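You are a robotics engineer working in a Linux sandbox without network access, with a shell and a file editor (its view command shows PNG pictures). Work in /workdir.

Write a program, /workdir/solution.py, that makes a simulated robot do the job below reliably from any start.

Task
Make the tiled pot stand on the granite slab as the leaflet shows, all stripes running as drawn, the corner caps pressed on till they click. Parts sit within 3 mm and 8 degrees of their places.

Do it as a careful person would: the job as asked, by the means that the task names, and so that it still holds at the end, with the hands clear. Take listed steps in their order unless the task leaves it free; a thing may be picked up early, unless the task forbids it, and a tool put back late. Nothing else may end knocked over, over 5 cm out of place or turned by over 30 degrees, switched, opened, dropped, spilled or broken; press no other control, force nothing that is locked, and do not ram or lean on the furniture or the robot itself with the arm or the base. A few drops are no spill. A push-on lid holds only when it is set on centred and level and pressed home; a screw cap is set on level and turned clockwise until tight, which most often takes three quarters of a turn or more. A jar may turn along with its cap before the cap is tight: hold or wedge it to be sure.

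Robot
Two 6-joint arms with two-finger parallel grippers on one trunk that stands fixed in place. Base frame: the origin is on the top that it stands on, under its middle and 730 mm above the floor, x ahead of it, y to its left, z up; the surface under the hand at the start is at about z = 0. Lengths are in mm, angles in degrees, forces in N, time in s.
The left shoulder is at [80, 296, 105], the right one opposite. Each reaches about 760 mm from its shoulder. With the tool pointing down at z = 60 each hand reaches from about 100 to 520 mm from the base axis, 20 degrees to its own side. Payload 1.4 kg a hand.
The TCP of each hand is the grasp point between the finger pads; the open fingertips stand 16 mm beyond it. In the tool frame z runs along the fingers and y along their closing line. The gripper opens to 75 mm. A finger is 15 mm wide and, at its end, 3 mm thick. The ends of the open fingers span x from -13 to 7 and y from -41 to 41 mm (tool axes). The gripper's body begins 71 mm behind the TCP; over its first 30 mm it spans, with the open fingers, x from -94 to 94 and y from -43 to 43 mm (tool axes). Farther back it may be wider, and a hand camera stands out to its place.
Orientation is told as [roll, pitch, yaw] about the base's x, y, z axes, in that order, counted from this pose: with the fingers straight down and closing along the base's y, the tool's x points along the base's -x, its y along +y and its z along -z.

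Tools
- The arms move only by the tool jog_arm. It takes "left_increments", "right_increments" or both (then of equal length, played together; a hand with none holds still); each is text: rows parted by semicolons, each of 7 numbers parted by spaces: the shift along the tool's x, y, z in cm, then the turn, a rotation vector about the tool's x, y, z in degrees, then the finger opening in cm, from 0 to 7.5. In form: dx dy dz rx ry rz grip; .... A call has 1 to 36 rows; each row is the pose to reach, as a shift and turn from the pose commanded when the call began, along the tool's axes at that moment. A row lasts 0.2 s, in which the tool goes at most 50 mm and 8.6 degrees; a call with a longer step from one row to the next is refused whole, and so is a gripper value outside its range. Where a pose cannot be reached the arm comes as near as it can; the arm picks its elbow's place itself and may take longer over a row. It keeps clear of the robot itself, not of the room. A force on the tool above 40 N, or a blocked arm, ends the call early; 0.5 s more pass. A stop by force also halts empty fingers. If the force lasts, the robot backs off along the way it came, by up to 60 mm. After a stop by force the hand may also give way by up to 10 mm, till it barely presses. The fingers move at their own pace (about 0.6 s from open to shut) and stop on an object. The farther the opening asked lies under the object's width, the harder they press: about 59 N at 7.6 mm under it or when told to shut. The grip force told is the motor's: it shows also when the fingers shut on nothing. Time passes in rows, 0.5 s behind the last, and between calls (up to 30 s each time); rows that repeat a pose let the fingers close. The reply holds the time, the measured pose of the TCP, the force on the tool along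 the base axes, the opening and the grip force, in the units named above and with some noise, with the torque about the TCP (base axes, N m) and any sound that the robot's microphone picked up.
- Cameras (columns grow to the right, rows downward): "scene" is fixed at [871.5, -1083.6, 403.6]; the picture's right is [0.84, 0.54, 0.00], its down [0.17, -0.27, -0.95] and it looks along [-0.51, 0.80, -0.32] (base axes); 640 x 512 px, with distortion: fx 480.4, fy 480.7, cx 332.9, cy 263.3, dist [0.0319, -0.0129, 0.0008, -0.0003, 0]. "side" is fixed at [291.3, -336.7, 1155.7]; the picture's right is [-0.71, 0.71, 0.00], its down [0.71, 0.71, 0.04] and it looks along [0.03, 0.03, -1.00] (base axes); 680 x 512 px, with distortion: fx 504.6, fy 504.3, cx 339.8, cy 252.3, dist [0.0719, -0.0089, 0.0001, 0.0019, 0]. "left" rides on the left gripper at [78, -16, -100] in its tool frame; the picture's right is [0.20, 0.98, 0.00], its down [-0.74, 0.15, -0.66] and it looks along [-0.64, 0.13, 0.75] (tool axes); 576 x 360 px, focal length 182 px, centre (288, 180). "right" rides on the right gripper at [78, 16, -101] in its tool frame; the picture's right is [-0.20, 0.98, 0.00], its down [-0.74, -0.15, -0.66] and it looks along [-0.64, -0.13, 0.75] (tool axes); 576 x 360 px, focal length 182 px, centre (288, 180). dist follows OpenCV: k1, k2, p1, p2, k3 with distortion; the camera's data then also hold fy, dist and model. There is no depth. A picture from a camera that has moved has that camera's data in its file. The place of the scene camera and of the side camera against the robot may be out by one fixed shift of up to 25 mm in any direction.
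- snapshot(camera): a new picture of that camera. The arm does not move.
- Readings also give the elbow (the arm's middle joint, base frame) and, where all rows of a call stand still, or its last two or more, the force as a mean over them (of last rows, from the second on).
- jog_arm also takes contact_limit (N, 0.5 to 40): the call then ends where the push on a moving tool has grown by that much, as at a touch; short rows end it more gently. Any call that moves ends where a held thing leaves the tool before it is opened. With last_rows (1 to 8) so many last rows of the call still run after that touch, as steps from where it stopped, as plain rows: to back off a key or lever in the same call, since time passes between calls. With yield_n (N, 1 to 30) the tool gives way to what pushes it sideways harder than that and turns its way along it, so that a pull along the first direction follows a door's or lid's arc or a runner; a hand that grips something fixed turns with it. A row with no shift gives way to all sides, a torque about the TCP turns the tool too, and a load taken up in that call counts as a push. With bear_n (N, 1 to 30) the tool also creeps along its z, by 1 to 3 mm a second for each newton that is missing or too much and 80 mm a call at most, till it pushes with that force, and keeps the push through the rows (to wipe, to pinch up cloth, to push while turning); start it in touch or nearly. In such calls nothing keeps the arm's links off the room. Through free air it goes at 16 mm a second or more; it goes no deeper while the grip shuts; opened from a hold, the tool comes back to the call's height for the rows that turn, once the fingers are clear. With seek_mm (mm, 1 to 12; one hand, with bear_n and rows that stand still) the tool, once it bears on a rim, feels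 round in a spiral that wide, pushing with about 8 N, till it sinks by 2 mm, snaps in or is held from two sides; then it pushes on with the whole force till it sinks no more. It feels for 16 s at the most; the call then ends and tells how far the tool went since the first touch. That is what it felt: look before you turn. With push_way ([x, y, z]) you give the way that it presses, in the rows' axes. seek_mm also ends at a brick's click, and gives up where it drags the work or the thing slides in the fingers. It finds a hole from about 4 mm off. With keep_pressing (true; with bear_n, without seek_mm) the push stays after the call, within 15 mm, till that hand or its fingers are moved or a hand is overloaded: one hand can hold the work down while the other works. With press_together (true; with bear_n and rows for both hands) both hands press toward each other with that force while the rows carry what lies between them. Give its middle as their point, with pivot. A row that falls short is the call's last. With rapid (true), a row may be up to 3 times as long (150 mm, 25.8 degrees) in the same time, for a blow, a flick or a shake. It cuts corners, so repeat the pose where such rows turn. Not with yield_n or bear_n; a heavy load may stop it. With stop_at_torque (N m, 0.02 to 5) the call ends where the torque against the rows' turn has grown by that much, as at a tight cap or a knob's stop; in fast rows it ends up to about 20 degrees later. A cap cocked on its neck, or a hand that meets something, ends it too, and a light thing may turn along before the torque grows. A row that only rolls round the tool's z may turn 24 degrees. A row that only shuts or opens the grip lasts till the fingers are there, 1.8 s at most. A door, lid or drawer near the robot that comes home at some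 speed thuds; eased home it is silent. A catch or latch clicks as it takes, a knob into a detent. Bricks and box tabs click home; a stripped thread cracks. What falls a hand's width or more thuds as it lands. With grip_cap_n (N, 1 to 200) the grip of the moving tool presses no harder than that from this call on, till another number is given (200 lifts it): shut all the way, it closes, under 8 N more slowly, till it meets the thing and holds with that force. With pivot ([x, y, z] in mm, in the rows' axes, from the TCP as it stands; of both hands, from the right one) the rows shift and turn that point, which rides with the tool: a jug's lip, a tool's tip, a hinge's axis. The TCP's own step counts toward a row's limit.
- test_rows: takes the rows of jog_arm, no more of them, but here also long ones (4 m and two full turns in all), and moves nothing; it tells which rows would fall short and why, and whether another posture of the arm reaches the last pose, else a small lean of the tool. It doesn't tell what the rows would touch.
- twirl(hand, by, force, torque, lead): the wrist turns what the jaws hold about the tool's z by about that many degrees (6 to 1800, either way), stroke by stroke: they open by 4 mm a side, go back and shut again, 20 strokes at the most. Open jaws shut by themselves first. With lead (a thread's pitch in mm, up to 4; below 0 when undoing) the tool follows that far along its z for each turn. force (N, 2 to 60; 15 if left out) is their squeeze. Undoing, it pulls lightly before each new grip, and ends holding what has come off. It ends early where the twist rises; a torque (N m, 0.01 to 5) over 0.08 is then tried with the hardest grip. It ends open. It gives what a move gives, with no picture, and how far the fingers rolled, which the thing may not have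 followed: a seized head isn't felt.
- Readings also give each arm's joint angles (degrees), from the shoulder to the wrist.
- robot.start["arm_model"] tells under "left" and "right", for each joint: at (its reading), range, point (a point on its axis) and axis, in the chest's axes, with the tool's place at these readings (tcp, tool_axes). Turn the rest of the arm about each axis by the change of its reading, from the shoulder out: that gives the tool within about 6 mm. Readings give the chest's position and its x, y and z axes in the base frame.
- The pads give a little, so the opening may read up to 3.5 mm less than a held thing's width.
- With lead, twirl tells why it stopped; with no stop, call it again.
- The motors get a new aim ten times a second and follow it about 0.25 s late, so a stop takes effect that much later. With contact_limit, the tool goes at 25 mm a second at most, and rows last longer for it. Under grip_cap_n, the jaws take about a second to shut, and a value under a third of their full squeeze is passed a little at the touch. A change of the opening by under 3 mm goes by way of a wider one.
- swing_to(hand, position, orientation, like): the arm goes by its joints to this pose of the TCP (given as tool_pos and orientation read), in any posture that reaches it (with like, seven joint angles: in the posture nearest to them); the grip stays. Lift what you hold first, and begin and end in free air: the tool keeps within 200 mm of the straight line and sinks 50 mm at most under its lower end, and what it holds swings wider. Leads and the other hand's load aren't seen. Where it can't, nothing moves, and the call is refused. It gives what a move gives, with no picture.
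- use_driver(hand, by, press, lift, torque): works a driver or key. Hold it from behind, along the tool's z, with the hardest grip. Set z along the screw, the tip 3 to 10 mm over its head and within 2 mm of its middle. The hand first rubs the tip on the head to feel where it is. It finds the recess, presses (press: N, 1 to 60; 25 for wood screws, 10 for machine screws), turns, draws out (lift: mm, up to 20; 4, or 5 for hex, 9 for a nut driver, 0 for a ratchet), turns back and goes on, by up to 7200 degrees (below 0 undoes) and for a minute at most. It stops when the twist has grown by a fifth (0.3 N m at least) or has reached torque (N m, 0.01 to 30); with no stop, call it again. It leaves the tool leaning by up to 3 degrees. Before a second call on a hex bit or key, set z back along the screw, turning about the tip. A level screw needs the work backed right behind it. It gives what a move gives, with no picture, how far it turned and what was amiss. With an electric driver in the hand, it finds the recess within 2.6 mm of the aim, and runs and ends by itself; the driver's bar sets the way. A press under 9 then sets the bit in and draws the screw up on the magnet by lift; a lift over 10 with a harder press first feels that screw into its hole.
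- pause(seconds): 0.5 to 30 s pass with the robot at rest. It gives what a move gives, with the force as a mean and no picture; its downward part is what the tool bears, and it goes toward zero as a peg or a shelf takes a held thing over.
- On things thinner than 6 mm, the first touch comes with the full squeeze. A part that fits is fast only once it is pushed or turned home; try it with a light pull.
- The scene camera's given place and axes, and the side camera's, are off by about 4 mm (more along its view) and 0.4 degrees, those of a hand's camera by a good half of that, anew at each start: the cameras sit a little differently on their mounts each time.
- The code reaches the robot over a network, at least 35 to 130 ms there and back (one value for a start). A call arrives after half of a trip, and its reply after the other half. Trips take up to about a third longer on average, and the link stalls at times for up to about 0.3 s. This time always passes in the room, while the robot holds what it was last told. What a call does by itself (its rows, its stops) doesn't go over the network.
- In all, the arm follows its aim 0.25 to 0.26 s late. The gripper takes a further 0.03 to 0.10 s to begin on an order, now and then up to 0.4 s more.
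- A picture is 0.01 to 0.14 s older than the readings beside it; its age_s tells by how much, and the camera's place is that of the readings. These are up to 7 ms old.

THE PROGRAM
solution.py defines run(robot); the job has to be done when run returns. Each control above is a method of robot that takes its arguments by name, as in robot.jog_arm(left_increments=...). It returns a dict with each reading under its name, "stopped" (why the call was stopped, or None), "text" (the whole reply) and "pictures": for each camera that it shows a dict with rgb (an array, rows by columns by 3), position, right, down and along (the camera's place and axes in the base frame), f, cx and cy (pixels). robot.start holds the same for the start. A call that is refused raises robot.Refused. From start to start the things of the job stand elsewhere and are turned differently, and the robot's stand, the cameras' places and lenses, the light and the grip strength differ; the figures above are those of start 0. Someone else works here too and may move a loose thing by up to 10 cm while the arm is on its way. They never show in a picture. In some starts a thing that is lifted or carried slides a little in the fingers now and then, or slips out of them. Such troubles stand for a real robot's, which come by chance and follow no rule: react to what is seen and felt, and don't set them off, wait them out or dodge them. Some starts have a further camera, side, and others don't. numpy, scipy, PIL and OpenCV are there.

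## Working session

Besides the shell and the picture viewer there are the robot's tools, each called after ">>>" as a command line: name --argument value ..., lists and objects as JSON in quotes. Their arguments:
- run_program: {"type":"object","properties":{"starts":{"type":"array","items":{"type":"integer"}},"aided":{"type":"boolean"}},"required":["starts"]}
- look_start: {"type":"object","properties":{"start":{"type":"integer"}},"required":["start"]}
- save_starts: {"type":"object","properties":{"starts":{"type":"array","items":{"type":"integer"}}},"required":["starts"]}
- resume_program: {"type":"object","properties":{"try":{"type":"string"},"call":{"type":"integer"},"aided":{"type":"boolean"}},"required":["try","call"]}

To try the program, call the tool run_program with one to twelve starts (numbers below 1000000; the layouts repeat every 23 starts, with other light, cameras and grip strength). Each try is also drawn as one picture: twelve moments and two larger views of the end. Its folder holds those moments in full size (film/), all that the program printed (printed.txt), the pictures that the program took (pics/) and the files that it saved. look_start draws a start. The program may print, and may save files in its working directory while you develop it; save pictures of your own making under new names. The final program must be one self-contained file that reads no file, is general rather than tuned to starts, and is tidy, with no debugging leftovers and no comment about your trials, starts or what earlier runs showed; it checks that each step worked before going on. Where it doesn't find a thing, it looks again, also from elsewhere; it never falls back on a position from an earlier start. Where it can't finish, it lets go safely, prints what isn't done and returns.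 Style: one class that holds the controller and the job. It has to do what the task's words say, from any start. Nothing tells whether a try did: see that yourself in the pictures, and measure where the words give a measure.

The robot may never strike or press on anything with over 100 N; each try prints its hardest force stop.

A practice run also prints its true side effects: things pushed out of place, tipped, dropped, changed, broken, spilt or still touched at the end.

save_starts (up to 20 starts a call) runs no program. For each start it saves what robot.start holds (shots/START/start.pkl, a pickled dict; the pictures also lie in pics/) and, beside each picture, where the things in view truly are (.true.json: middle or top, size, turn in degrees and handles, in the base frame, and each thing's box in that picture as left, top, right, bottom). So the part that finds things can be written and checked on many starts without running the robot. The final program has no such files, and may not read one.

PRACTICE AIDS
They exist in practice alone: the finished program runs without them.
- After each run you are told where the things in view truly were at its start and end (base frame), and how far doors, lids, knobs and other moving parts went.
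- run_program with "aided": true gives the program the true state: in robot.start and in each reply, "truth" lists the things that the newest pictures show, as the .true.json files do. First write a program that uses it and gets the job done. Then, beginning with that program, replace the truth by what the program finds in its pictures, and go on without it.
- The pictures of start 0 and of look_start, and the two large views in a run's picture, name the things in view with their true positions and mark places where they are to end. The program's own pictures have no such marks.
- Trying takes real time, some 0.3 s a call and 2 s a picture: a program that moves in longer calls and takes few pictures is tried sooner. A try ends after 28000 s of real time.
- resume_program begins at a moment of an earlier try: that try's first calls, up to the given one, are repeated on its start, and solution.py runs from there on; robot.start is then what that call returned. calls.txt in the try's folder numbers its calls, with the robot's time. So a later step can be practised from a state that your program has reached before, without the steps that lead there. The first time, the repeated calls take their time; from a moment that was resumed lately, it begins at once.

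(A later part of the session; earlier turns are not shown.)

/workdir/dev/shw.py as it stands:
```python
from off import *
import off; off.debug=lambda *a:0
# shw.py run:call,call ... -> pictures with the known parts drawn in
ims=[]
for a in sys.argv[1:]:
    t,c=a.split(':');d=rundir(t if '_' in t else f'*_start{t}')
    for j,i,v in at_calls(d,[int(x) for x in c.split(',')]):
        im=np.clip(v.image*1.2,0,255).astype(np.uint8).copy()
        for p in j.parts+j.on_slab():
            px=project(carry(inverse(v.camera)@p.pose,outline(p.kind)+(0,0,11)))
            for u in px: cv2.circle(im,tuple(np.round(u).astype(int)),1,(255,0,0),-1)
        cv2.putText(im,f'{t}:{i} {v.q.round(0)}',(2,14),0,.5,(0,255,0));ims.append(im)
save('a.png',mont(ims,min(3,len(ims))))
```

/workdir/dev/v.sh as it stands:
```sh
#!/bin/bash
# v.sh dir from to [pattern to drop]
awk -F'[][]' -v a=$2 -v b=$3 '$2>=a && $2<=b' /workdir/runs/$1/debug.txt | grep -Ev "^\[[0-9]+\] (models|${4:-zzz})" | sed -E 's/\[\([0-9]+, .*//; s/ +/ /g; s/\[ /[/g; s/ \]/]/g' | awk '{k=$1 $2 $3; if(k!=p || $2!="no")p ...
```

>>> run_program --starts '[218,208,246,210,247,233,145,101]'

```text
start 218: the program ran to its end; ended at 523 s after 274 calls; force stops 0; side effects: none; picture: runs/028_start218/film.png
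truly, at the start (base frame, mm): granite slab middle [410.0, 156.0, 12.0], turned -135.0 degrees; brown centre tile middle [484.0, 611.0, 6.0], turned -26.0 degrees; grey striped tile middle [337.0, 356.0, 6.0], turned -142.0 degrees; grey striped tile middle [794.0, 231.0, 6.0], turned 101.0 degrees; grey striped tile middle [611.0, 211.0, 6.0], turned 66.0 degrees; grey striped tile middle [500.0, 424.0, 6.0], turned -81.0 degrees; cream striped tile middle [757.0, 418.0, 6.0], turned 47.0 degrees; cream striped tile middle [598.0, 390.0, 6.0], turned -147.0 degrees; cream striped tile middle [553.0, 275.0, 6.0], turned -45.0 degrees; cream striped tile middle [625.0, 312.0, 6.0], turned 37.0 degrees; walnut edge strip middle [355.0, -22.0, 6.0], turned -41.0 degrees; walnut edge strip middle [206.0, 255.0, 6.0], turned 139.0 degrees; walnut edge strip middle [263.0, -71.0, 6.0], turned -46.0 degrees; walnut edge strip middle [82.0, -85.0, 6.0], turned -162.0 degrees; brass corner cap middle [187.0, -124.0, 6.0], turned 149.0 degrees; brass corner cap middle [338.0, -69.0, 6.0], turned -31.0 degrees
truly, at the end (base frame, mm): granite slab middle [411.0, 101.0, 12.0], turned -136.0 degrees; brown centre tile middle [484.0, 611.0, 6.0], turned -26.0 degrees; grey striped tile middle [337.0, 356.0, 6.0], turned -142.0 degrees; grey striped tile middle [794.0, 231.0, 6.0], turned 101.0 degrees; grey striped tile middle [611.0, 211.0, 6.0], turned 66.0 degrees; grey striped tile middle [500.0, 424.0, 6.0], turned -81.0 degrees; cream striped tile middle [757.0, 418.0, 6.0], turned 47.0 degrees; cream striped tile middle [598.0, 390.0, 6.0], turned -147.0 degrees; cream striped tile middle [553.0, 275.0, 6.0], turned -45.0 degrees; cream striped tile middle [625.0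, 312.0, 6.0], turned 37.0 degrees; walnut edge strip middle [347.0, 38.0, 22.0], turned -45.0 degrees; walnut edge strip middle [348.0, 165.0, 22.0], turned 44.0 degrees; walnut edge strip middle [474.0, 164.0, 22.0], turned -46.0 degrees; walnut edge strip middle [475.0, 37.0, 22.0], turned 44.0 degrees; brass corner cap middle [410.0, -25.0, 23.0], turned 171.0 degrees; brass corner cap middle [538.0, 100.0, 22.0], turned -19.0 degrees
clicks 4 left 0

start 208: the program ran to its end; ended at 1030 s after 464 calls; force stops 0; side effects: none; picture: runs/028_start208/film.png
truly, at the start (base frame, mm): granite slab middle [418.0, 169.0, 12.0], turned -136.0 degrees; brown centre tile middle [378.0, 534.0, 6.0], turned -33.0 degrees; grey striped tile middle [273.0, 285.0, 6.0], turned 146.0 degrees; grey striped tile middle [629.0, 156.0, 6.0], turned -107.0 degrees; grey striped tile middle [419.0, 441.0, 6.0], turned -151.0 degrees; grey striped tile middle [577.0, 220.0, 6.0], turned -50.0 degrees; cream striped tile middle [616.0, 400.0, 6.0], turned 22.0 degrees; cream striped tile middle [517.0, 299.0, 6.0], turned -124.0 degrees; cream striped tile middle [714.0, 190.0, 6.0], turned -140.0 degrees; cream striped tile middle [682.0, 465.0, 6.0], turned -150.0 degrees; walnut edge strip middle [263.0, 29.0, 6.0], turned -40.0 degrees; walnut edge strip middle [344.0, -99.0, 6.0], turned -158.0 degrees; walnut edge strip middle [206.0, -37.0, 6.0], turned 172.0 degrees; walnut edge strip middle [124.0, -151.0, 6.0], turned -39.0 degrees; brass corner cap middle [325.0, 350.0, 6.0], turned 171.0 degrees; brass corner cap middle [252.0, 117.0, 6.0], turned 73.0 degrees
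truly, at the end (base frame, mm): granite slab middle [418.0, 169.0, 12.0], turned -136.0 degrees; brown centre tile middle [378.0, 534.0, 6.0], turned -33.0 degrees; grey striped tile middle [273.0, 285.0, 6.0], turned 146.0 degrees; grey striped tile middle [629.0, 156.0, 6.0], turned -107.0 degrees; grey striped tile middle [419.0, 441.0, 6.0], turned -151.0 degrees; grey striped tile middle [577.0, 220.0, 6.0], turned -50.0 degrees; cream striped tile middle [616.0, 400.0, 6.0], turned 22.0 degrees; cream striped tile middle [517.0, 299.0, 6.0], turned -124.0 degrees; cream striped tile middle [714.0, 190.0, 6.0], turned -140.0 degrees; cream striped tile middle [682.0, 465.0, 6.0], turned -150.0 degrees; walnut edge strip middle [356.0, 233.0, 22.0], turned 45.0 degrees; walnut edge strip middle [480.0, 103.0, 22.0], turned -136.0 degrees; walnut edge strip middle [196.0, 147.0, 9.0], turned 61.0 degrees; walnut edge strip middle [481.0, 231.0, 22.0], turned -46.0 degrees; brass corner cap middle [420.0, 295.0, 23.0], turned 134.0 degrees; brass corner cap middle [416.0, 42.0, 22.0], turned -103.0 degrees
Traceback (most recent call last):
  File "solution.py", line 2562, in main
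    job.survey(); job.assemble(steps); job.inspect(); job.assemble(steps)
                  ~~~~~~~~~~~~^^^^^^^
  File "solution.py", line 2445, in assemble
    raise RuntimeError(f"one {NAMES[kind]} could not be found or put in its place")
RuntimeError: one edge strip could not be found or put in its place

clicks 4 left 1

start 246: the program ran to its end; ended at 533 s after 268 calls; force stops 0; side effects: none; picture: runs/028_start246/film.png
truly, at the start (base frame, mm): granite slab middle [410.0, -226.0, 12.0], turned -45.0 degrees; brown centre tile middle [172.0, -227.0, 6.0], turned 151.0 degrees; grey striped tile middle [171.0, 42.0, 6.0], turned -42.0 degrees; grey striped tile middle [135.0, -115.0, 6.0], turned 70.0 degrees; grey striped tile middle [34.0, -167.0, 6.0], turned -61.0 degrees; grey striped tile middle [249.0, -26.0, 6.0], turned 59.0 degrees; cream striped tile middle [339.0, 96.0, 6.0], turned -34.0 degrees; cream striped tile middle [258.0, 148.0, 6.0], turned -17.0 degrees; cream striped tile middle [247.0, -139.0, 6.0], turned 60.0 degrees; cream striped tile middle [200.0, -341.0, 6.0], turned -46.0 degrees; walnut edge strip middle [514.0, -397.0, 6.0], turned 60.0 degrees; walnut edge strip middle [746.0, -386.0, 6.0], turned -144.0 degrees; walnut edge strip middle [594.0, -532.0, 6.0], turned -31.0 degrees; walnut edge strip middle [512.0, -305.0, 6.0], turned -137.0 degrees; brass corner cap middle [487.0, -585.0, 6.0], turned 36.0 degrees; brass corner cap middle [334.0, -355.0, 6.0], turned -160.0 degrees
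truly, at the end (base frame, mm): granite slab middle [410.0, -226.0, 12.0], turned -45.0 degrees; brown centre tile middle [172.0, -227.0, 6.0], turned 151.0 degrees; grey striped tile middle [171.0, 42.0, 6.0], turned -42.0 degrees; grey striped tile middle [135.0, -115.0, 6.0], turned 70.0 degrees; grey striped tile middle [34.0, -167.0, 6.0], turned -61.0 degrees; grey striped tile middle [249.0, -26.0, 6.0], turned 59.0 degrees; cream striped tile middle [339.0, 96.0, 6.0], turned -34.0 degrees; cream striped tile middle [258.0, 148.0, 6.0], turned -17.0 degrees; cream striped tile middle [247.0, -139.0, 6.0], turned 60.0 degrees; cream striped tile middle [200.0, -341.0, 6.0], turned -46.0 degrees; walnut edge strip middle [347.0, -289.0, 22.0], turned 135.0 degrees; walnut edge strip middle [474.0, -163.0, 22.0], turned 135.0 degrees; walnut edge strip middle [474.0, -289.0, 22.0], turned 45.0 degrees; walnut edge strip middle [347.0, -163.0, 22.0], turned -135.0 degrees; brass corner cap middle [537.0, -226.0, 23.0], turned 74.0 degrees; brass corner cap middle [410.0, -100.0, 23.0], turned -134.0 degrees
clicks 4 left 0

start 210: the program ran to its end; ended at 1428 s after 647 calls; force stops 0; side effects: none; picture: runs/028_start210/film.png
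truly, at the start (base frame, mm): granite slab middle [465.0, -181.0, 12.0], turned -132.0 degrees; brown centre tile middle [379.0, 165.0, 6.0], turned 15.0 degrees; grey striped tile middle [274.0, 58.0, 6.0], turned 35.0 degrees; grey striped tile middle [269.0, -72.0, 6.0], turned 37.0 degrees; grey striped tile middle [157.0, -12.0, 6.0], turned 25.0 degrees; grey striped tile middle [298.0, 268.0, 6.0], turned -23.0 degrees; cream striped tile middle [355.0, -46.0, 6.0], turned -87.0 degrees; cream striped tile middle [185.0, 249.0, 6.0], turned 39.0 degrees; cream striped tile middle [119.0, -194.0, 6.0], turned 68.0 degrees; cream striped tile middle [300.0, -249.0, 6.0], turned -118.0 degrees; walnut edge strip middle [408.0, -394.0, 6.0], turned -73.0 degrees; walnut edge strip middle [542.0, -327.0, 6.0], turned 33.0 degrees; walnut edge strip middle [640.0, -324.0, 6.0], turned 41.0 degrees; walnut edge strip middle [700.0, -357.0, 6.0], turned -153.0 degrees; brass corner cap middle [551.0, -409.0, 6.0], turned 22.0 degrees; brass corner cap middle [741.0, -416.0, 6.0], turned -165.0 degrees
truly, at the end (base frame, mm): granite slab middle [465.0, -181.0, 12.0], turned -132.0 degrees; brown centre tile middle [379.0, 165.0, 6.0], turned 15.0 degrees; grey striped tile middle [274.0, 58.0, 6.0], turned 35.0 degrees; grey striped tile middle [269.0, -72.0, 6.0], turned 37.0 degrees; grey striped tile middle [157.0, -12.0, 6.0], turned 25.0 degrees; grey striped tile middle [298.0, 268.0, 6.0], turned -23.0 degrees; cream striped tile middle [355.0, -46.0, 6.0], turned -87.0 degrees; cream striped tile middle [185.0, 249.0, 6.0], turned 39.0 degrees; cream striped tile middle [119.0, -194.0, 6.0], turned 68.0 degrees; cream striped tile middle [300.0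, -249.0, 6.0], turned -118.0 degrees; walnut edge strip middle [399.0, -122.0, 22.0], turned 48.0 degrees; walnut edge strip middle [532.0, -241.0, 22.0], turned 48.0 degrees; walnut edge strip middle [546.0, -87.0, 9.0], turned -35.0 degrees; walnut edge strip middle [405.0, -248.0, 22.0], turned 138.0 degrees; brass corner cap middle [339.0, -188.0, 22.0], turned 60.0 degrees; brass corner cap middle [459.0, -55.0, 23.0], turned -117.0 degrees
Traceback (most recent call last):
  File "solution.py", line 2562, in main
    job.survey(); job.assemble(steps); job.inspect(); job.assemble(steps)
                  ~~~~~~~~~~~~^^^^^^^
  File "solution.py", line 2445, in assemble
    raise RuntimeError(f"one {NAMES[kind]} could not be found or put in its place")
RuntimeError: one edge strip could not be found or put in its place

clicks 4 left 1

start 247: the program ran to its end; ended at 655 s after 347 calls; force stops 0; side effects: none; picture: runs/028_start247/film.png
truly, at the start (base frame, mm): granite slab middle [330.0, 50.0, 12.0], turned -90.0 degrees; brown centre tile middle [321.0, 380.0, 6.0], turned -125.0 degrees; grey striped tile middle [171.0, 112.0, 6.0], turned 60.0 degrees; grey striped tile middle [145.0, 206.0, 6.0], turned 145.0 degrees; grey striped tile middle [458.0, 238.0, 6.0], turned 29.0 degrees; grey striped tile middle [428.0, 480.0, 6.0], turned 14.0 degrees; cream striped tile middle [229.0, 213.0, 6.0], turned -54.0 degrees; cream striped tile middle [138.0, 410.0, 6.0], turned 80.0 degrees; cream striped tile middle [377.0, 229.0, 6.0], turned 146.0 degrees; cream striped tile middle [427.0, 393.0, 6.0], turned 125.0 degrees; walnut edge strip middle [544.0, -215.0, 6.0], turned 155.0 degrees; walnut edge strip middle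 [285.0, -139.0, 6.0], turned -21.0 degrees; walnut edge strip middle [374.0, -240.0, 6.0], turned 18.0 degrees; walnut edge strip middle [283.0, -359.0, 6.0], turned -30.0 degrees; brass corner cap middle [169.0, -29.0, 6.0], turned -125.0 degrees; brass corner cap middle [535.0, -316.0, 6.0], turned -177.0 degrees
truly, at the end (base frame, mm): 
clicks 4 left 0

start 233: the program ran to its end; ended at 606 s after 334 calls; force stops 0; side effects: none; picture: runs/028_start233/film.png
truly, at the start (base frame, mm): granite slab middle [465.0, -181.0, 12.0], turned -132.0 degrees; brown centre tile middle [379.0, 165.0, 6.0], turned 15.0 degrees; grey striped tile middle [274.0, 58.0, 6.0], turned 35.0 degrees; grey striped tile middle [269.0, -72.0, 6.0], turned 37.0 degrees; grey striped tile middle [157.0, -12.0, 6.0], turned 25.0 degrees; grey striped tile middle [298.0, 268.0, 6.0], turned -23.0 degrees; cream striped tile middle [355.0, -46.0, 6.0], turned -87.0 degrees; cream striped tile middle [185.0, 249.0, 6.0], turned 39.0 degrees; cream striped tile middle [119.0, -194.0, 6.0], turned 68.0 degrees; cream striped tile middle [300.0, -249.0, 6.0], turned -118.0 degrees; walnut edge strip middle [408.0, -394.0, 6.0], turned -73.0 degrees; walnut edge strip middle [542.0, -327.0, 6.0], turned 33.0 degrees; walnut edge strip middle [640.0, -324.0, 6.0], turned 41.0 degrees; walnut edge strip middle [700.0, -357.0, 6.0], turned -153.0 degrees; brass corner cap middle [551.0, -409.0, 6.0], turned 22.0 degrees; brass corner cap middle [741.0, -416.0, 6.0], turned -165.0 degrees
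truly, at the end (base frame, mm): granite slab middle [465.0, -181.0, 12.0], turned -132.0 degrees; brown centre tile middle [379.0, 165.0, 6.0], turned 15.0 degrees; grey striped tile middle [274.0, 58.0, 6.0], turned 35.0 degrees; grey striped tile middle [269.0, -72.0, 6.0], turned 37.0 degrees; grey striped tile middle [157.0, -12.0, 6.0], turned 25.0 degrees; grey striped tile middle [298.0, 268.0, 6.0], turned -23.0 degrees; cream striped tile middle [355.0, -46.0, 6.0], turned -87.0 degrees; cream striped tile middle [185.0, 249.0, 6.0], turned 39.0 degrees; cream striped tile middle [119.0, -194.0, 6.0], turned 68.0 degrees; cream striped tile middle [300.0, -249.0, 6.0], turned -118.0 degrees; walnut edge strip middle [399.0, -122.0, 22.0], turned 48.0 degrees; walnut edge strip middle [532.0, -241.0, 22.0], turned 48.0 degrees; walnut edge strip middle [525.0, -114.0, 22.0], turned -42.0 degrees; walnut edge strip middle [405.0, -248.0, 22.0], turned 138.0 degrees; brass corner cap middle [339.0, -188.0, 23.0], turned 60.0 degrees; brass corner cap middle [592.0, -174.0, 22.0], turned -152.0 degrees
clicks 4 left 0

start 145: the program ran to its end; ended at 601 s after 317 calls; force stops 0; side effects: none; picture: runs/028_start145/film.png
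truly, at the start (base frame, mm): granite slab middle [310.0, -39.0, 12.0], turned -95.0 degrees; brown centre tile middle [209.0, 347.0, 6.0], turned -43.0 degrees; grey striped tile middle [366.0, 242.0, 6.0], turned -39.0 degrees; grey striped tile middle [410.0, 121.0, 6.0], turned 66.0 degrees; grey striped tile middle [516.0, 239.0, 6.0], turned 123.0 degrees; grey striped tile middle [257.0, 176.0, 6.0], turned -28.0 degrees; cream striped tile middle [137.0, 89.0, 6.0], turned -9.0 degrees; cream striped tile middle [535.0, 373.0, 6.0], turned 142.0 degrees; cream striped tile middle [236.0, 262.0, 6.0], turned 142.0 degrees; cream striped tile middle [474.0, 18.0, 6.0], turned -22.0 degrees; walnut edge strip middle [41.0, -149.0, 6.0], turned 55.0 degrees; walnut edge strip middle [253.0, -265.0, 6.0], turned 178.0 degrees; walnut edge strip middle [417.0, -415.0, 6.0], turned -100.0 degrees; walnut edge strip middle [148.0, -352.0, 6.0], turned -89.0 degrees; brass corner cap middle [209.0, -211.0, 6.0], turned 178.0 degrees; brass corner cap middle [437.0, -179.0, 6.0], turned -18.0 degrees
truly, at the end (base frame, mm): granite slab middle [310.0, -39.0, 12.0], turned -95.0 degrees; brown centre tile middle [209.0, 347.0, 6.0], turned -43.0 degrees; grey striped tile middle [366.0, 242.0, 6.0], turned -39.0 degrees; grey striped tile middle [410.0, 121.0, 6.0], turned 66.0 degrees; grey striped tile middle [516.0, 239.0, 6.0], turned 123.0 degrees; grey striped tile middle [257.0, 176.0, 6.0], turned -28.0 degrees; cream striped tile middle [137.0, 89.0, 6.0], turned -9.0 degrees; cream striped tile middle [535.0, 373.0, 6.0], turned 142.0 degrees; cream striped tile middle [236.0, 262.0, 6.0], turned 142.0 degrees; cream striped tile middle [474.0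, 18.0, 6.0], turned -22.0 degrees; walnut edge strip middle [318.0, 51.0, 22.0], turned -5.0 degrees; walnut edge strip middle [302.0, -127.0, 22.0], turned 175.0 degrees; walnut edge strip middle [221.0, -31.0, 22.0], turned -95.0 degrees; walnut edge strip middle [400.0, -46.0, 22.0], turned 85.0 degrees; brass corner cap middle [213.0, -119.0, 23.0], turned 136.0 degrees; brass corner cap middle [408.0, 43.0, 22.0], turned -21.0 degrees
clicks 4 left 0

start 101: the program ran to its end; ended at 567 s after 279 calls; force stops 0; side effects: none; picture: runs/028_start101/film.png
truly, at the start (base frame, mm): granite slab middle [325.0, -41.0, 12.0], turned -91.0 degrees; brown centre tile middle [105.0, 20.0, 6.0], turned -61.0 degrees; grey striped tile middle [328.0, -216.0, 6.0], turned -159.0 degrees; grey striped tile middle [280.0, 282.0, 6.0], turned 14.0 degrees; grey striped tile middle [325.0, 394.0, 6.0], turned -49.0 degrees; grey striped tile middle [246.0, 128.0, 6.0], turned 67.0 degrees; cream striped tile middle [140.0, 192.0, 6.0], turned -160.0 degrees; cream striped tile middle [430.0, 239.0, 6.0], turned -122.0 degrees; cream striped tile middle [489.0, -20.0, 6.0], turned -170.0 degrees; cream striped tile middle [392.0, 139.0, 6.0], turned 24.0 degrees; walnut edge strip middle [119.0, -141.0, 6.0], turned 130.0 degrees; walnut edge strip middle [223.0, -367.0, 6.0], turned 49.0 degrees; walnut edge strip middle [459.0, -283.0, 6.0], turned -112.0 degrees; walnut edge strip middle [444.0, -453.0, 6.0], turned -15.0 degrees; brass corner cap middle [244.0, -263.0, 6.0], turned -132.0 degrees; brass corner cap middle [131.0, -295.0, 6.0], turned 98.0 degrees
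truly, at the end (base frame, mm): granite slab middle [325.0, -41.0, 12.0], turned -91.0 degrees; brown centre tile middle [105.0, 20.0, 6.0], turned -61.0 degrees; grey striped tile middle [328.0, -216.0, 6.0], turned -159.0 degrees; grey striped tile middle [280.0, 282.0, 6.0], turned 14.0 degrees; grey striped tile middle [325.0, 394.0, 6.0], turned -49.0 degrees; grey striped tile middle [246.0, 128.0, 6.0], turned 67.0 degrees; cream striped tile middle [140.0, 192.0, 6.0], turned -160.0 degrees; cream striped tile middle [430.0, 239.0, 6.0], turned -122.0 degrees; cream striped tile middle [489.0, -20.0, 6.0], turned -170.0 degrees; cream striped tile middle [392.0, 139.0, 6.0], turned 24.0 degrees; walnut edge strip middle [415.0, -43.0, 22.0], turned 89.0 degrees; walnut edge strip middle [324.0, -130.0, 22.0], turned -1.0 degrees; walnut edge strip middle [236.0, -39.0, 22.0], turned -91.0 degrees; walnut edge strip middle [327.0, 48.0, 22.0], turned -1.0 degrees; brass corner cap middle [234.0, -129.0, 22.0], turned -173.0 degrees; brass corner cap middle [417.0, 47.0, 22.0], turned -46.0 degrees
clicks 4 left 0
```

```bash
cd /workdir/dev; for s in 218 208 246 210 247 233 145 101; do echo == $s; grep -E "BEAR|heard|INJECT|UNPERCH|rod " ../runs/028_start$s/debug.txt | sed -E 's/ +/ /g; s/\[ /[/g; s/ \]/]/g' | cut -c1-120; done
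```

```text
== 218
[82] heard snap 1
[100] heard snap 2
[129] heard snap 3
[129] BEAR 10 [-0.3 0.4 13.3] [0.01 2.5 2.19 3.02 3.03 -0.76] [-1.45 1.11 -3.05] 19.78
[159] heard snap 4
[159] BEAR 10 [0.2 1.7 12.9] [0.02 3.72 2.41 3.62 2.64 -0.76] [-1.68 0.85 -3.65] 19.75
[170] INJECT [-0.05 2.14 0. 0. 0. 0.]
[187] INJECT [-0.01 2.73 0. 0. 0. 0.]
[196] UNPERCH False [0. 6. 1.5 0. -0. -0.]
== 208
[86] heard snap 1
[86] BEAR 10 [-0.1 0.3 11.1] [0.02 1.56 1.7 0.22 -5.57 1.27] [-1.52 -1.5 -3.42] 34.84
[101] heard snap 2
[114] heard snap 3
[140] heard snap 4
[148] INJECT [-0.53 -2.7 0. 0. 0. 0.]
[165] INJECT [-0.63 3.15 0. 0. 0. 0.]
[174] UNPERCH False [0. 6. 1.5 -0. 0. -0.]
== 246
[83] heard snap 1
[105] heard snap 2
[127] heard snap 3
[173] heard snap 4
[204] INJECT [0.2 2.01 0. 0. 0. 0.]
[226] INJECT [-0.75 2.37 0. 0. 0. 0.]
== 210
[86] heard snap 1
[122] heard snap 2
[122] BEAR 10 [-2.6 -0.4 12.1] [0.01 2.82 2.21 3.03 3.03 -0.77] [-1.73 -0.98 -3.8] 19.72
[157] heard snap 3
[189] heard snap 4
[190] BEAR 10 [-1.5 0. 12.7] [0.04 3.86 2.44 3.78 -2.64 0.77] [-1.59 1.65 -4.96] 19.91
[200] INJECT [0.68 2.44 0. 0. 0. 0.]
[215] UNPERCH False [-0. 6. 1.5 -0. 0. 0.]
[293] INJECT [0.16 2.09 0. 0. 0. 0.]
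[567] rod [-245.49 10.65 40.75 29.78 -9.47 67.18] 0.00
== 247
[72] heard snap 1
[92] heard snap 2
[127] heard snap 3
[127] BEAR 10 [0.1 -1.3 12.2] [0.06 3.4 2.5 5.31 3.7 -1.28] [0.84 -2.22 -4.19] 34.81
[165] heard snap 4
[165] BEAR 10 [-2.6 -3.1 12.4] [0.05 4.14 2.76 6.28 2.94 -1.28] [-0.48 -1.97 -4.83] 34.81
[177] INJECT [0.78 2.67 0. 0. 0. 0.]
[210] rod [2.27 -99.16 17.87 175.07 -7.55 126.57] 0.96
[233] INJECT [0.96 3.08 0. 0. 0. 0.]
== 233
[90] heard snap 1
[109] heard snap 2
[131] heard snap 3
[179] heard snap 4
[180] BEAR 10 [-1.7 -0.9 11.8] [0.03 3.86 2.45 3.82 2.45 -0.77] [-0.83 -0.65 -5.02] 20.03
[195] INJECT [-0.46 2.81 0. 0. 0. 0.]
[210] UNPERCH False [0. 6. 1.5 0. 0. 0.]
[227] INJECT [0.34 -2.36 0. 0. 0. 0.]
== 145
[72] heard snap 1
[104] heard snap 2
[104] BEAR 10 [-1.4 -1.8 13.1] [0.03 2.68 2.19 2.96 3.03 -0.76] [-0.91 -1.39 -2.55] 19.92
[127] heard snap 3
[127] BEAR 10 [0.6 -1.4 13.2] [0.06 2.85 2.28 3.52 2.65 -0.76] [0.53 -1.78 -2.72] 19.76
[155] heard snap 4
[155] BEAR 10 [0.1 -0.5 11.8] [0.06 3.58 2.41 3.84 -2.57 0.77] [-1.88 -0.72 -3.42] 20.05
[195] INJECT [-0.79 -2.79 0. 0. 0. 0.]
[209] UNPERCH False [-0. -6. 1.5 0. -0. -0.]
[234] INJECT [-0.06 2.34 0. 0. 0. 0.]
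[248] UNPERCH False [0. 6. 1.5 0. -0. -0.]
== 101
[77] heard snap 1
[77] BEAR 10 [-1.8 -0.1 14.4] [0.02 1.59 1.99 1.54 -3.67 0.76] [-1.25 -0.69 -2.22] 20.09
[94] heard snap 2
[111] heard snap 3
[166] heard snap 4
[178] INJECT [0.79 -2.28 0. 0. 0. 0.]
[193] INJECT [-0.62 2.79 0. 0. 0. 0.]
[206] UNPERCH False [0. 6. 1.5 0. -0. 0.]
```

```bash
cd /workdir/dev; ./v.sh 028_start208 150 330 'descend|held|\] slab|hole|MISS' | cut -c1-130 | tail -60; echo; ./v.sh 028_start210 200 470 'descend|held|\] slab|hole|MISS' | cut -c1-130 | tail -30
```

```text
[223] slab [0.14 -0.33 -0.1 -0.05 0.01 -0.03] 376 0.90 
[224] opened 26.20 [0.58 0.5 0.61]
[226] slab [0.05 0.57 1.47 -0.06 -0.15 0.17] 444 0.93 
[226] slab sought (array([-0.06, 0.31, 1.34, -0.02, -0.15, 0.05]), np.int64(416), np.float64(0.8739495798319328), 
[226] JUDGE strip [0.21 -0.16 0.12 -0.95 -0.2 0.01] 0.85 0.64 True 
[228] search strip left 24.88 10
[228] choose strip left [186.23 155.52] tilt 0.00 4.23
[230] part strip [-8.23 -1.86 -10.61 -0.48 -0.3 -0.32] z -8.15 0.64 0.78
[232] part strip [0.46 -0.93 6.15 0.36 -0.2 0.12] z -1.99 0.39 0.00
[232] near []
[235] search strip left 32.85 10
[235] choose strip left [170.42 138.46] tilt 0.00 4.54
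[237] part strip [17.22 -2.68 4.23 -0.03 -0.44 -3.03] z 5.10 0.35 0.80
[237] near []
[239] search strip left 22.41 10
[239] choose strip left [190.23 169.18] tilt 0.00 4.27
[241] part strip [-14.29 -0.3 2.03 0.22 -0.42 -2.27] z 0.98 0.32 0.80
[241] near []
[245] near []
[245] glimpse strip [182.53 147.53] None
[245] search strip left 25.55 9
[247] search strip left 6.72 9
[250] search strip left 4.09 9
[253] search strip left 2.25 9
[255] search strip left 2.02 9
[258] search strip left 1.58 9
[261] search strip left 1.12 9
[264] search strip left 0.69 9
[267] search strip left 0.59 9
[272] near []
[272] glimpse strip [184.48 152.26] None
[272] search strip left 0.59 9
[274] search strip left 0.53 9
[278] search strip right 0.42 9
[280] search strip right 0.26 10
[280] choose strip left [177.69 143.69] tilt 22.00 6.05
[284] part strip [-17.18 2.14 -3.18 0.01 -0.82 -0.12] z -5.58 0.44 0.80
[284] near []
[286] search strip left 21.34 9
[290] near []
[290] glimpse strip [181.39 154.65] None
[290] search strip left 0.81 9
[292] search strip left 0.38 9
[295] search strip left 0.29 9
[299] search strip left 0.22 9
[302] search strip left 0.15 9
[304] search strip left 0.15 9
[307] search strip left 0.11 9
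[310] search strip left 0.11 9
[313] search strip left 0.09 9
[316] search strip left 0.08 9
[319] search strip left 0.07 10
[319] choose strip left [188.84 160.96] tilt 12.00 4.89
[321] part strip [9.85 1.56 0.44 0.32 0.24 0.09] z -5.48 0.51 0.77
[323] part strip [0.77 -0.86 4.98 -0.13 -0.36 0.16] z -0.50 0.56 0.76
[323] pick miss [-1.48 -0.72 -3.34] [-0.8 0.1 3.]
[325] part strip [13.56 0.13 0.86 0.11 -0.21 -0.02] z 0.46 0.49 0.66
[325] near []
[328] search strip left 29.74 9
[330] search strip left 0.66 9

[434] search slab strip 9
[436] slab [-0.83 -1.17 -0.45 0.2 -0.21 -0.16] 644 0.88 
[436] JUDGE strip [-6.51 4.83 1.45 10.15 2.88 4.85] 0.63 0.57 False 
[436] search slab strip 9
[438] slab [-1.07 1.36 2.82 0.73 0.28 -0.25] 567 0.86 
[438] JUDGE strip [-2.96 -1.74 -1.91 8.72 3.93 2.25] 0.94 0.05 False 
[441] near [(array([535.38, -95.59]), True, 0.7452408671379089)]
[441] glimpse strip [519.76 -80.51] [535.38 -95.59]
[441] search slab strip 10
[441] shove strip right [535.38 -95.59] [16.47 22.64 -0.] 35.00 [0. 0. 19.61]
[444] part strip [31.04 -1.21 -1.53 0.02 -0.06 -0.07] z -1.53 0.36 0.85
[444] near [(array([516.34, -79.75]), False, 0.5071428571428571)]
[444] choose strip right [516.34 -79.75] tilt 31.00 61.15
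[447] part strip [-0.15 -2.28 0.46 -0.04 0.02 -4.35] z -1.46 0.13 0.82
[447] near []
[452] near [(array([538.94, -95.6]), True, 0.8096157312393188)]
[452] glimpse strip [553.28 -99.97] [538.94 -95.6]
[452] search strip right 43.82 10
[452] shove strip right [538.94 -95.6] [15.92 23.04 -0.] 35.00 [0. 0. 19.61]
[455] part strip [27.97 -0.47 -2.76 0.08 -0.01 -1.4] z -2.76 0.54 0.89
[455] choose strip right [516.2 -79.32] tilt 12.00 63.23
[459] part strip [-1. 1.25 3.45 -0.09 0.03 0.25] z 0.70 0.47 0.00
[459] near [(array([535.94, -88.74]), True, 0.7289075255393982)]
[459] shove strip right [535.94 -88.74] [16.47 22.64 -0.] 20.00 [0. 0. 18.96]
[462] part strip [32.95 4.32 0.93 -0.08 -0.15 2.56] z 0.93 0.30 0.44
[462] near [(array([540.24, -95.58]), True, 0.7706031203269958)]
[465] pressed [-2.8 -0.9 0.3] [-0.51 -25.28 11.99] [15.97 22.82 -2.62] [16.47 22.64 -0.]
[470] part strip [0.03 -0.52 1.62 0.06 0.04 0.1] z 1.62 0.36 0.00
[470] near [(array([534.98, -91.75]), True, 0.7449355721473694)]
[470] shove strip right [534.98 -91.75] [16.47 22.64 -0.] 35.00 [0. 0. 19.61]
```

```bash
cd /workdir/dev; grep -n upright src/*.py | cut -c1-140; sed -n '/^def part_edges/,/^def find_strays/p' src/b_vision.py | grep -v '^$' | sed -n '/^def fit_part/,$p'
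```

```text
src/a_head.py:206:def loose_part(kind, pose, sharpness=0.6, upright=False):
src/a_head.py:209:    An upright strip stands on its narrow side; a rough one lies on the slab, on any side.
src/a_head.py:211:    return Record(kind=kind, pose=pose, sharpness=sharpness, upright=upright, rough=False, nudges=0)
src/a_head.py:390:    for radius, rise, upright in itertools.product((600, 340, 270, 205), (0, 35, 80), (0, 1)):
src/a_head.py:392:        via[:, 1] = np.clip(via[:, 1], 190 * upright, radius)
src/a_head.py:393:        if upright:
src/b_vision.py:385:                found.append(loose_part(kind, guess, upright=True))
src/f_plan.py:39:        costs = costs + strain + (np.inf if part.upright else 0)
src/f_plan.py:150:        if part.upright:                               # a drag across its top tips it over
src/g_work.py:27:        part.pose, part.sharpness, part.upright = found.pose, found.sharpness, found.upright
src/g_work.py:35:        debug("near", [(one.pose[:2, 3], one.upright, float(one.share)) for one in found])  #dbg
src/g_work.py:125:        if not self.approach(arm, part, grasp, self.sight_part) or part.upright:
src/g_work.py:135:            if not self.sight_part(view, part, 3) or part.upright:
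src/g_work.py:344:        """Sets down a cap that may have tumbled, and rolls it on till it stands upright."""
def fit_part(view, kind, guess, spread, reaches=(5, 3, 2, 1.5), others=(), strict=False,
             pivot=np.eye(4)):
    """Refines a part's world pose; the result tells how well the picture bears it out.
    spread counts along and about the axes of the pivot, a pose in the part's frame.
    """
    edges = part_edges(kind, (inverse(guess) @ view.camera)[:3, 3], guess[2, 3] < 8, bool(others))
    edges = edges[unhidden(view.camera[:3, 3], moved_edges(guess, edges), others)]
    edges, prior = moved_edges(inverse(pivot), edges), inverse(view.camera) @ guess @ pivot
    start, holed = prior, True
    if kind == "strip":
        start = fit_pose(view, prior, edges, np.multiply(spread, (0.01, 1, 0.01, 0.01, 0.01, 1)),
                         reaches).pose
        matched = match_holes(view, start @ inverse(pivot), 5 * spread[0])
        holed = matched is not None
        start, reaches = matched @ pivot if holed else start, (4, 3, 2, 1.5)
    fit = fit_pose(view, prior, edges, spread, reaches, start)
    pose = fit.pose @ inverse(pivot)
    part = loose_part(kind, view.camera @ pose, FOCUS / length(pose[:3, 3]))
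    part.share, part.holed = fit.share, holed
    part.likeness = holed * resemblance(view, kind, pose, strict)
    tumbled = kind == "cap" and part.sharpness > 0.8 and part.likeness > 0.87     # any side up
    part.outlined = fit.share > (0.3 if tumbled else 0.45)
    return part
def find_parts(view, plane, span, only=None, slant=False):
    """The parts that lie on a frame's xy plane, or at some slant to it, within span of its origin.
    A kind that is sought alone may be partly hidden.
    """
    found = []
    spread = (6, 6, 8, 6, 6, 6) if slant else (6, 6, 1.5, 0.3, 0.3, 6)
    for kinds, scale, step in ((TILES, 2.5, 10), (("cap",), 2.5, 180), (("strip",), 3.5, 4)):
        if only and only not in kinds:
            continue
        top, valid = top_view(view, plane @ shift(z=THICKNESS), scale, span)
        image = stand_out(view, kinds[0], top)
        if only == "strip":                        # its flanks would make it look broader
            foot, shown = top_view(view, plane, scale, span)
            image[shown] = np.minimum(image, stand_out(view, only, foot))[shown]
        image[~valid] = kinds is TILES
        choices = [(kind, yaw) for kind in ([only] if only else kinds)
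                   for yaw in range(0, 90 if kind == "centre" else 180, step)]
        border = 12 if "strip" in kinds else 0 if only in TILES else None
        patterns = [(pattern, None if border is None else np.float32(out < border))
                    for kind, yaw in choices for pattern, out in [appearance(kind, yaw, scale, 2)]]
        matches = best_matches(image, patterns, 0.5, int(25 / scale), span // 12)
        for score, column, row, index in matches:
            kind, yaw = choices[index]
            guess = plane @ flat(scale * column - span, scale * row - span, yaw)
            if kind in ("grey", "cream") and not slant:
                trials = [(kind, guess @ spin(2, turn)) for kind in TILES[1:] for turn in (0, 90)]
                kind, guess = max(trials, key=lambda trial: resemblance(
                    view, trial[0], inverse(view.camera) @ trial[1], strict=not only))
            part = fit_part(view, kind, guess, spread, (6, 4, 2.5, 1.5)[not only:], strict=not only)
            part.colour = getattr(view, "colour", None)  #dbg
            if part.likeness > 0.72 and part.outlined and only in (None, kind):
                found.append(part)
            elif only == "strip" and not (slant or part.holed) and score > 0.62:
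                found.append(loose_part(kind, guess, upright=True))
                found[-1].share, found[-1].likeness = score, 0  #dbg
    return found
def find_strays(view, slab, kind):
```

```bash
cd /workdir/dev; python3 shw.py 028_start208:228,230,232 028_start210:444,462,470; for s in 218 208 210 247 233 145 101; do echo == $s; grep -E "closed (9|10|11|12|13|14|19|20)|shove strip|pressed.*\]$" ../runs/028_start$s/debug.txt | sed -E 's/ +/ /g; s/\[ /[/g; s/ \]/]/g' | cut -c1-120 | tail -12; done
```

```text
== 218
[201] closed 19.00
== 208
[371] shove strip left [180.43 150.19] [24.49 -13.56 -0.] 0.00 [0. 0. 18.]
[377] pressed [-1.1 0.9 2.9] [-12.76 11.25 -3.76] [16.18 -5.24 3.76] [24.49 -13.56 -0.]
[413] shove strip left [176.58 116.68] [24.53 -13.5 -0.] 0.00 [0. 0. 18.]
== 210
[459] shove strip right [535.94 -88.74] [16.47 22.64 -0.] 20.00 [0. 0. 18.96]
[465] pressed [-2.8 -0.9 0.3] [-0.51 -25.28 11.99] [15.97 22.82 -2.62] [16.47 22.64 -0.]
[470] shove strip right [534.98 -91.75] [16.47 22.64 -0.] 35.00 [0. 0. 19.61]
[475] pressed [-2.6 -2.6 0.2] [-23.14 -12.36 7.89] [16.94 21.52 0.63] [16.47 22.64 -0.]
[480] shove strip right [539.43 -94.11] [16.41 22.69 -0.] 35.00 [0. 0. 19.61]
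[567] shove strip right [540.06 -92.29] [16.69 22.48 -0.] 35.00 [0. 0. 19.61]
[572] pressed [-2.7 -0.9 -1.4] [1.01 20.95 19.17] [15.63 23.44 -3.69] [16.69 22.48 -0.]
[577] shove strip right [539.12 -92.37] [16.36 22.72 -0.] 35.00 [0. 0. 19.61]
[585] shove strip right [540.06 -95.34] [16.46 22.65 -0.] 35.00 [0. 0. 19.61]
[589] pressed [-2.1 -1.6 -0.3] [-20.45 -14.28 13.05] [15.75 23.2 -2.5] [16.46 22.65 -0.]
[638] shove strip right [538.45 -89.38] [16.51 22.61 -0.] 35.00 [0. 0. 19.61]
[642] pressed [-1.6 -2.4 -0.3] [-13.34 -18.3 17.43] [17.46 22.31 -3.78] [16.51 22.61 -0.]
== 247
== 233
[139] pressed [3.3 -0.2 0.6] [1.46 90.78 -107.76] [-139.75 -15.27 9.55] [-147.28 -14.55 0.]
[215] closed 19.20
== 145
[256] closed 19.60
== 101
[117] pressed [-1.2 -0.8 0.9] [-143.69 -20.89 -19.39] [95.61 110.97 -1.55] [95.22 113.31 0.]
[127] pressed [-1.4 0.2 1.4] [-136.66 6.42 11.81] [87.7 105.65 -1.98] [88.5 105.89 0.]
[139] pressed [-0.9 0.9 1.6] [-92.88 -10.62 13.67] [75.07 -57.33 -1.85] [78.4 -58.8 0.]
[211] closed 19.20
```

View /workdir/dev/a.png

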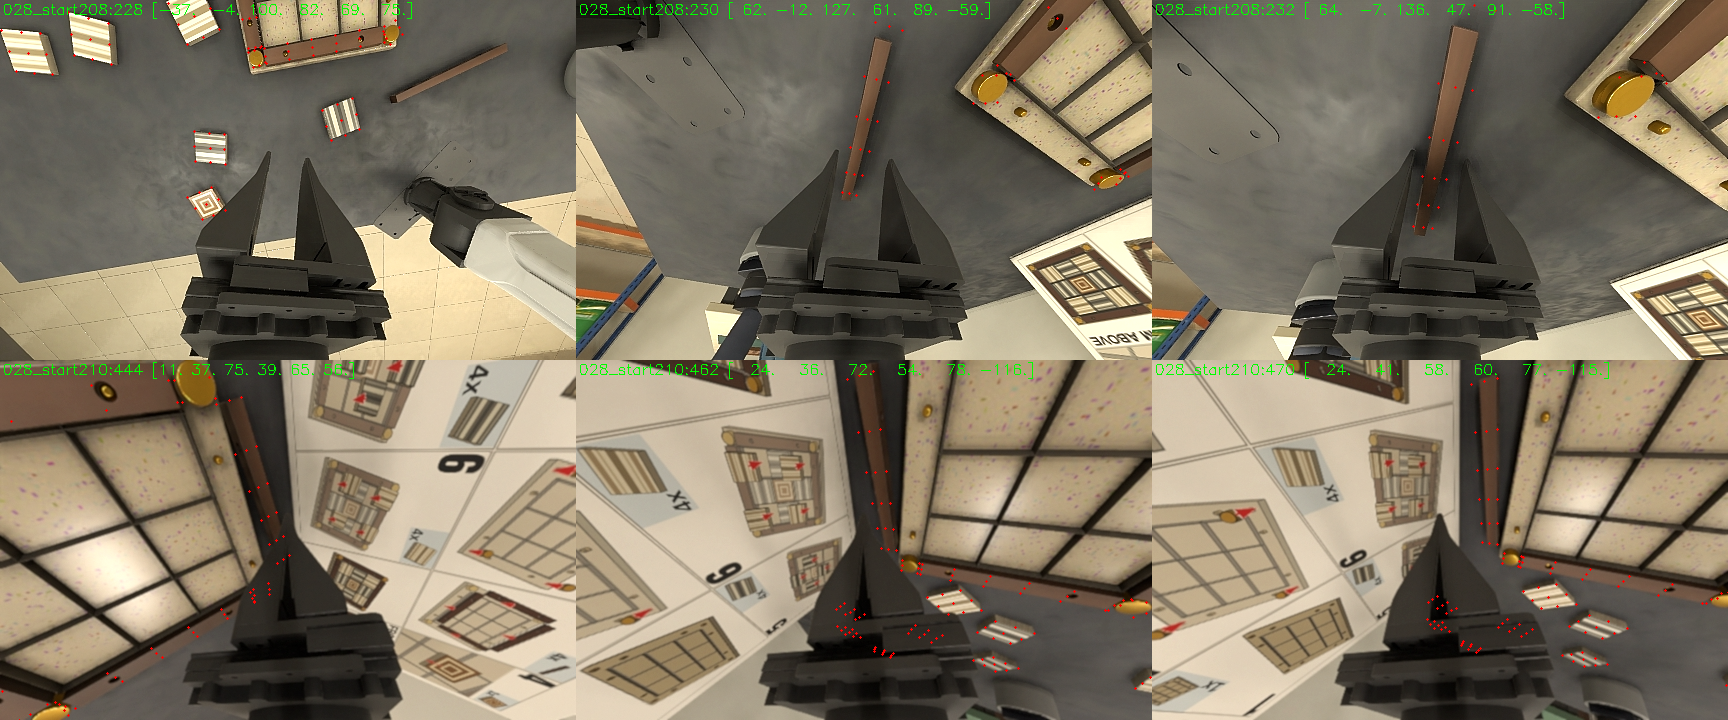

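```bash
cd /workdir/dev; cat src/a_head.py src/b_vision.py | awk '/^def /{p=0} /^def (part_edges|ring_edges|box_edges|polygon_edges|outline_edges|resemblance|appearance|match_holes|moved_edges|stand_out|half_size|line_edges|edge_line|prism_edges|fit_pose)\(/{p=1} p' | grep -v '^$'; grep -h "^def " src/b_vision.py | cut -c5-30 | tr '\n' ' '
```

```text
def half_size(kind):
    return np.array([*HALF[kind], THICKNESS / 2])
def moved_edges(pose, edges):
    turn = pose[:3, :3].T
    return np.c_[carry(pose, edges[:, :3]), edges[:, 3:6] @ turn, edges[:, 6:9] @ turn,
                 edges[:, 9:]]
def fit_pose(view, prior, samples, spread, reaches=(5, 3, 2, 1.5), start=None):
    """Refines a thing's pose in the camera's frame so that its edges meet the picture's.
    spread is how far the pose may change, along and about the thing's own axes.  Blur moves
    all edges alike toward their dark side; that swell is found along with the pose.
    """
    stiffness = np.diag(1 / np.square(np.r_[spread, 0.1]))
    pose, swell = prior if start is None else start, 0.0
    for reach in reaches:
        edges, pixels, normal, found = find_edges(view, pose, samples, reach)
        if found.sum() < 6:
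            return Record(pose=prior, count=0, share=0.0)
        points, pixels, normal = edges[found, :3], pixels[found], normal[found]
        for scale in (reach / 2, reach / 3, reach / 4):
            seen = carry(pose, points)
            miss = np.sum((project(seen) - pixels) * normal, axis=1) + swell
            slope = np.c_[normal, -np.sum(normal * seen[:, :2], 1) / seen[:, 2]]
            slope = slope * FOCUS / seen[:, 2:] @ pose[:3, :3]
            jacobian = np.c_[slope, np.radians(np.cross(points, slope)), np.ones(len(miss))]
            weighted = jacobian.T / (1 + (miss / scale) ** 2) / 0.5 ** 2
            information = weighted @ jacobian + stiffness
            pull = weighted @ miss + stiffness @ np.r_[to_vector(inverse(prior) @ pose), swell]
            change = -np.linalg.solve(information, pull)
            pose, swell = pose @ from_vector(change), swell + change[6]
    found[found] = np.abs(miss) < 0.8
    view.swell = swell  #dbg
    return Record(pose=pose, count=found.sum(), share=found.mean(), edges=edges, met=found,
                  information=information[:6, :6])
def part_edges(kind, eye, foot=False, inlaid=False):
    """A part's outline and stripes as they show to an eye in its frame.
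    On the table its foot shows too; inlaid, a tile is brighter than the joints round it.
    """
    if kind == "cap":
        radius, toward = HALF[kind][0], np.arctan2(eye[1], eye[0])
        half = np.linspace(-1.35, 1.35, 14)
        sides = [straight_edge(radius * way + (0, 0, 2), radius * way + (0, 0, THICKNESS - 2),
                               way, BRASS, 2)
                 for way in np.outer((1, -1), (-np.sin(toward), np.cos(toward), 0))]
        return np.vstack([round_edge((0, 0, THICKNESS), radius, toward + np.pi + half, 1, BRASS),
                          round_edge((0, 0, THICKNESS), radius + BEVEL, toward + half, 1, ANY),
                          round_edge((0, 0, 0), radius, toward + half, 1, BRASS), *sides])
    edges, bands, top = [], BANDS.get(kind, ()), THICKNESS - BEVEL / 2
    for index, (turn, (_, ahead, _)) in enumerate(quarters(eye)):
        along, out = HALF[kind][::-1] if index % 2 else HALF[kind]
        side = (ahead - out) * THICKNESS * FOCUS / length(eye) ** 2       # its breadth in pixels
        lines = [straight_edge((2 - along, out, z), (along - 2, out, z), (0, 1, 0),
                               LIGHT if inlaid and bands else ANY, 1.5 if along < 10 else 4)
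                 for z, shows in ((top, not 0 < side < 2.5), (0, foot and side > 0)) if shows]
        for (limit, inner), (_, outer) in zip(bands, bands[1:]):
            if abs(inner - outer) > 0.25 and (kind == "centre" or index % 2 == 0):
                half = (limit if kind == "centre" else along) - 2
                lines.append(straight_edge((-half, limit, THICKNESS), (half, limit, THICKNESS),
                                           (0, np.sign(inner - outer), 0), LIGHT, 4))
        if kind == "strip" and index % 2 == 0:
            angles = np.arange(18) * np.pi / 9
            lines.append(round_edge((DOWEL, 0, top), HOLE_RADIUS, angles, -1, ANY))
        edges += [moved_edges(turn, line) for line in lines]
    return np.vstack(edges)
def appearance(kind, yaw, scale, blur):
    """A part on the table as seen from above, with each pixel's distance outside it."""
    half = np.ceil((1.2 * max(HALF[kind]) + 7) / scale) * scale
    x, y = np.abs(turned_grid(half, scale / 2, yaw))
    out = (np.hypot(x, y) - HALF[kind][0] if kind == "cap"
           else np.maximum(x - HALF[kind][0], y - HALF[kind][1]))
    image = np.float32(out < 0)
    if kind in BANDS:
        limits, shades = np.transpose(BANDS[kind] + ((np.inf, TABLE_SHADE),))
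        across = np.where((out > 0) | (kind == "centre"), np.maximum(x, y), y)
        image = np.float32(shades[np.searchsorted(limits, across)])
    return cv2.GaussianBlur(image, (0, 0), 2 * blur / scale)[::2, ::2].copy(), out[::2, ::2]
def stand_out(view, kind, colours):
    """The colour feature in which a kind of part differs most from the table."""
    red, green, blue = np.moveaxis(colours / view.tint / view.table, -1, 0)
    if kind == "cap":
        return np.float32(np.clip((red + green) / 2 - 1.4 * blue, 0, 0.6))
    if kind == "strip":
        return np.float32(np.clip((red - green) / (red + green + 0.3) - 0.01, 0, 0.11))
    return np.float32(np.minimum((red + green + blue) / 3, 5))
def resemblance(view, kind, pose, strict=False):
    """How well the picture shows a part of this kind at a pose in the camera's frame, 0 to 1.
    A strict judgement wants nearly all of the part in view, and in its usual colour.
    """
    whole = 0.85 if strict else 0.2
    blur = round(max(1, 1.1 * length(pose[:3, 3]) / FOCUS))
    pattern, out = appearance(kind, 0, 1.5, blur)
    steps = 1.5 * (np.arange(len(out)) - len(out) // 2)
    x, y = np.meshgrid(steps, steps)
    upper, lower = (project(carry(pose, np.stack([x, y, 0 * x + z], axis=-1)))
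                    for z in (THICKNESS, 0))
    colours, clear = sample(view.image, upper), sample(view.clear, upper) > 0.99
    inside, ring = clear & (out < -2), clear & (out > 3) & (out < 9)
    if inside.sum() < whole * np.sum(out < -2) or not ring.any():
        return 0.0
    value = stand_out(view, kind, colours)
    red, green, blue = colours[inside].mean(axis=0) / view.tint / view.table
    view.colour = (float((red - blue) / (red + blue)), float(green))  #dbg
    low, high, dark, bright = COLOURS[kind]
    if strict and not (low < (red - blue) / (red + blue + 1e-6) < high and dark < green < bright):
        return 0.0
    if kind in BANDS:
        shading = np.linalg.qr(np.c_[x[inside], y[inside], np.ones(inside.sum())])[0]
        seen, drawn = (one[inside] - shading @ (one[inside] @ shading) for one in (value, pattern))
        return seen @ drawn / (length(seen) * length(drawn) + 1e-9)
    limit = max(np.median(value[inside]) / 2, 0.2 if kind == "cap" else 0.015)
    beside = np.minimum(value, stand_out(view, kind, sample(view.image, lower))) < limit
    ends = [beside[ring & (sign * x > HALF[kind][0])] for sign in (1, -1)]
    unseen = 0.6 if strict else 0.8
    free = min(np.mean(zone) if len(zone) else unseen for zone in [beside[ring]] + ends)
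    return np.mean(value[inside] > limit) * min(1, 0.3 + free)
def match_holes(view, pose, slack):
    """A strip's pose in the camera's frame, moved so that its holes meet the picture's; or None."""
    along = np.arange(-86.0, 87)
    lines = np.stack(np.broadcast_arrays(along[:, None], (0, 6, -6), THICKNESS), axis=-1)
    pixels = project(carry(pose, lines))
    middle, *sides = np.moveaxis(sample(view.image, pixels), 1, 0)
    contrast = np.min([length(middle - side) / (length(side) + 5) for side in sides], axis=0)
    contrast *= (sample(view.clear, pixels) > 0.99).all(axis=1)
    contrast = np.minimum(contrast, 0.4)
    plain, holes = np.convolve(contrast, np.ones(7) / 7, "same"), {}
    for place in (DOWEL, -DOWEL):
        stretch = plain * (np.abs(along - place) < slack)
        if stretch.max() > 0.14:
            near = np.abs(along - along[stretch.argmax()]) < 7
            holes[place] = np.average(along, weights=contrast ** 2 * near)
    if not holes:
        return None
    top = pose @ shift(x=np.mean([seen - place for place, seen in holes.items()]), z=THICKNESS)
    if len(holes) == 2:
        top[:3, 3] *= 2 * DOWEL / (holes[DOWEL] - holes[-DOWEL])
    return top @ shift(z=-THICKNESS)
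hand_mask(mount, opening): finger_edges(opening): quarters(eye): slab_edges(eye, shaded=(Fa part_edges(kind, eye, foot unhidden(eye, edges, parts below(view, height): top_view(view, plane, scal best_matches(image, patter turned_grid(half, scale, y fit_slab(view, guess, plac refit_slab(view, guess, pl slab_guesses(view, placed, find_slab(view, placed=(), find_leaflet(views, slab,  appearance(kind, yaw, scal stand_out(view, kind, colo resemblance(view, kind, po match_holes(view, pose, sl fit_part(view, kind, guess find_parts(view, plane, sp find_strays(view, slab, ki spare_brown(view, known): find_rod(views, known): cap_from_above(view, place hole_offset(view, top): check_holes(view, goal): lines_up(view, part, other along_ray(view, pose, heig sharpness(arm, postures, p 
```

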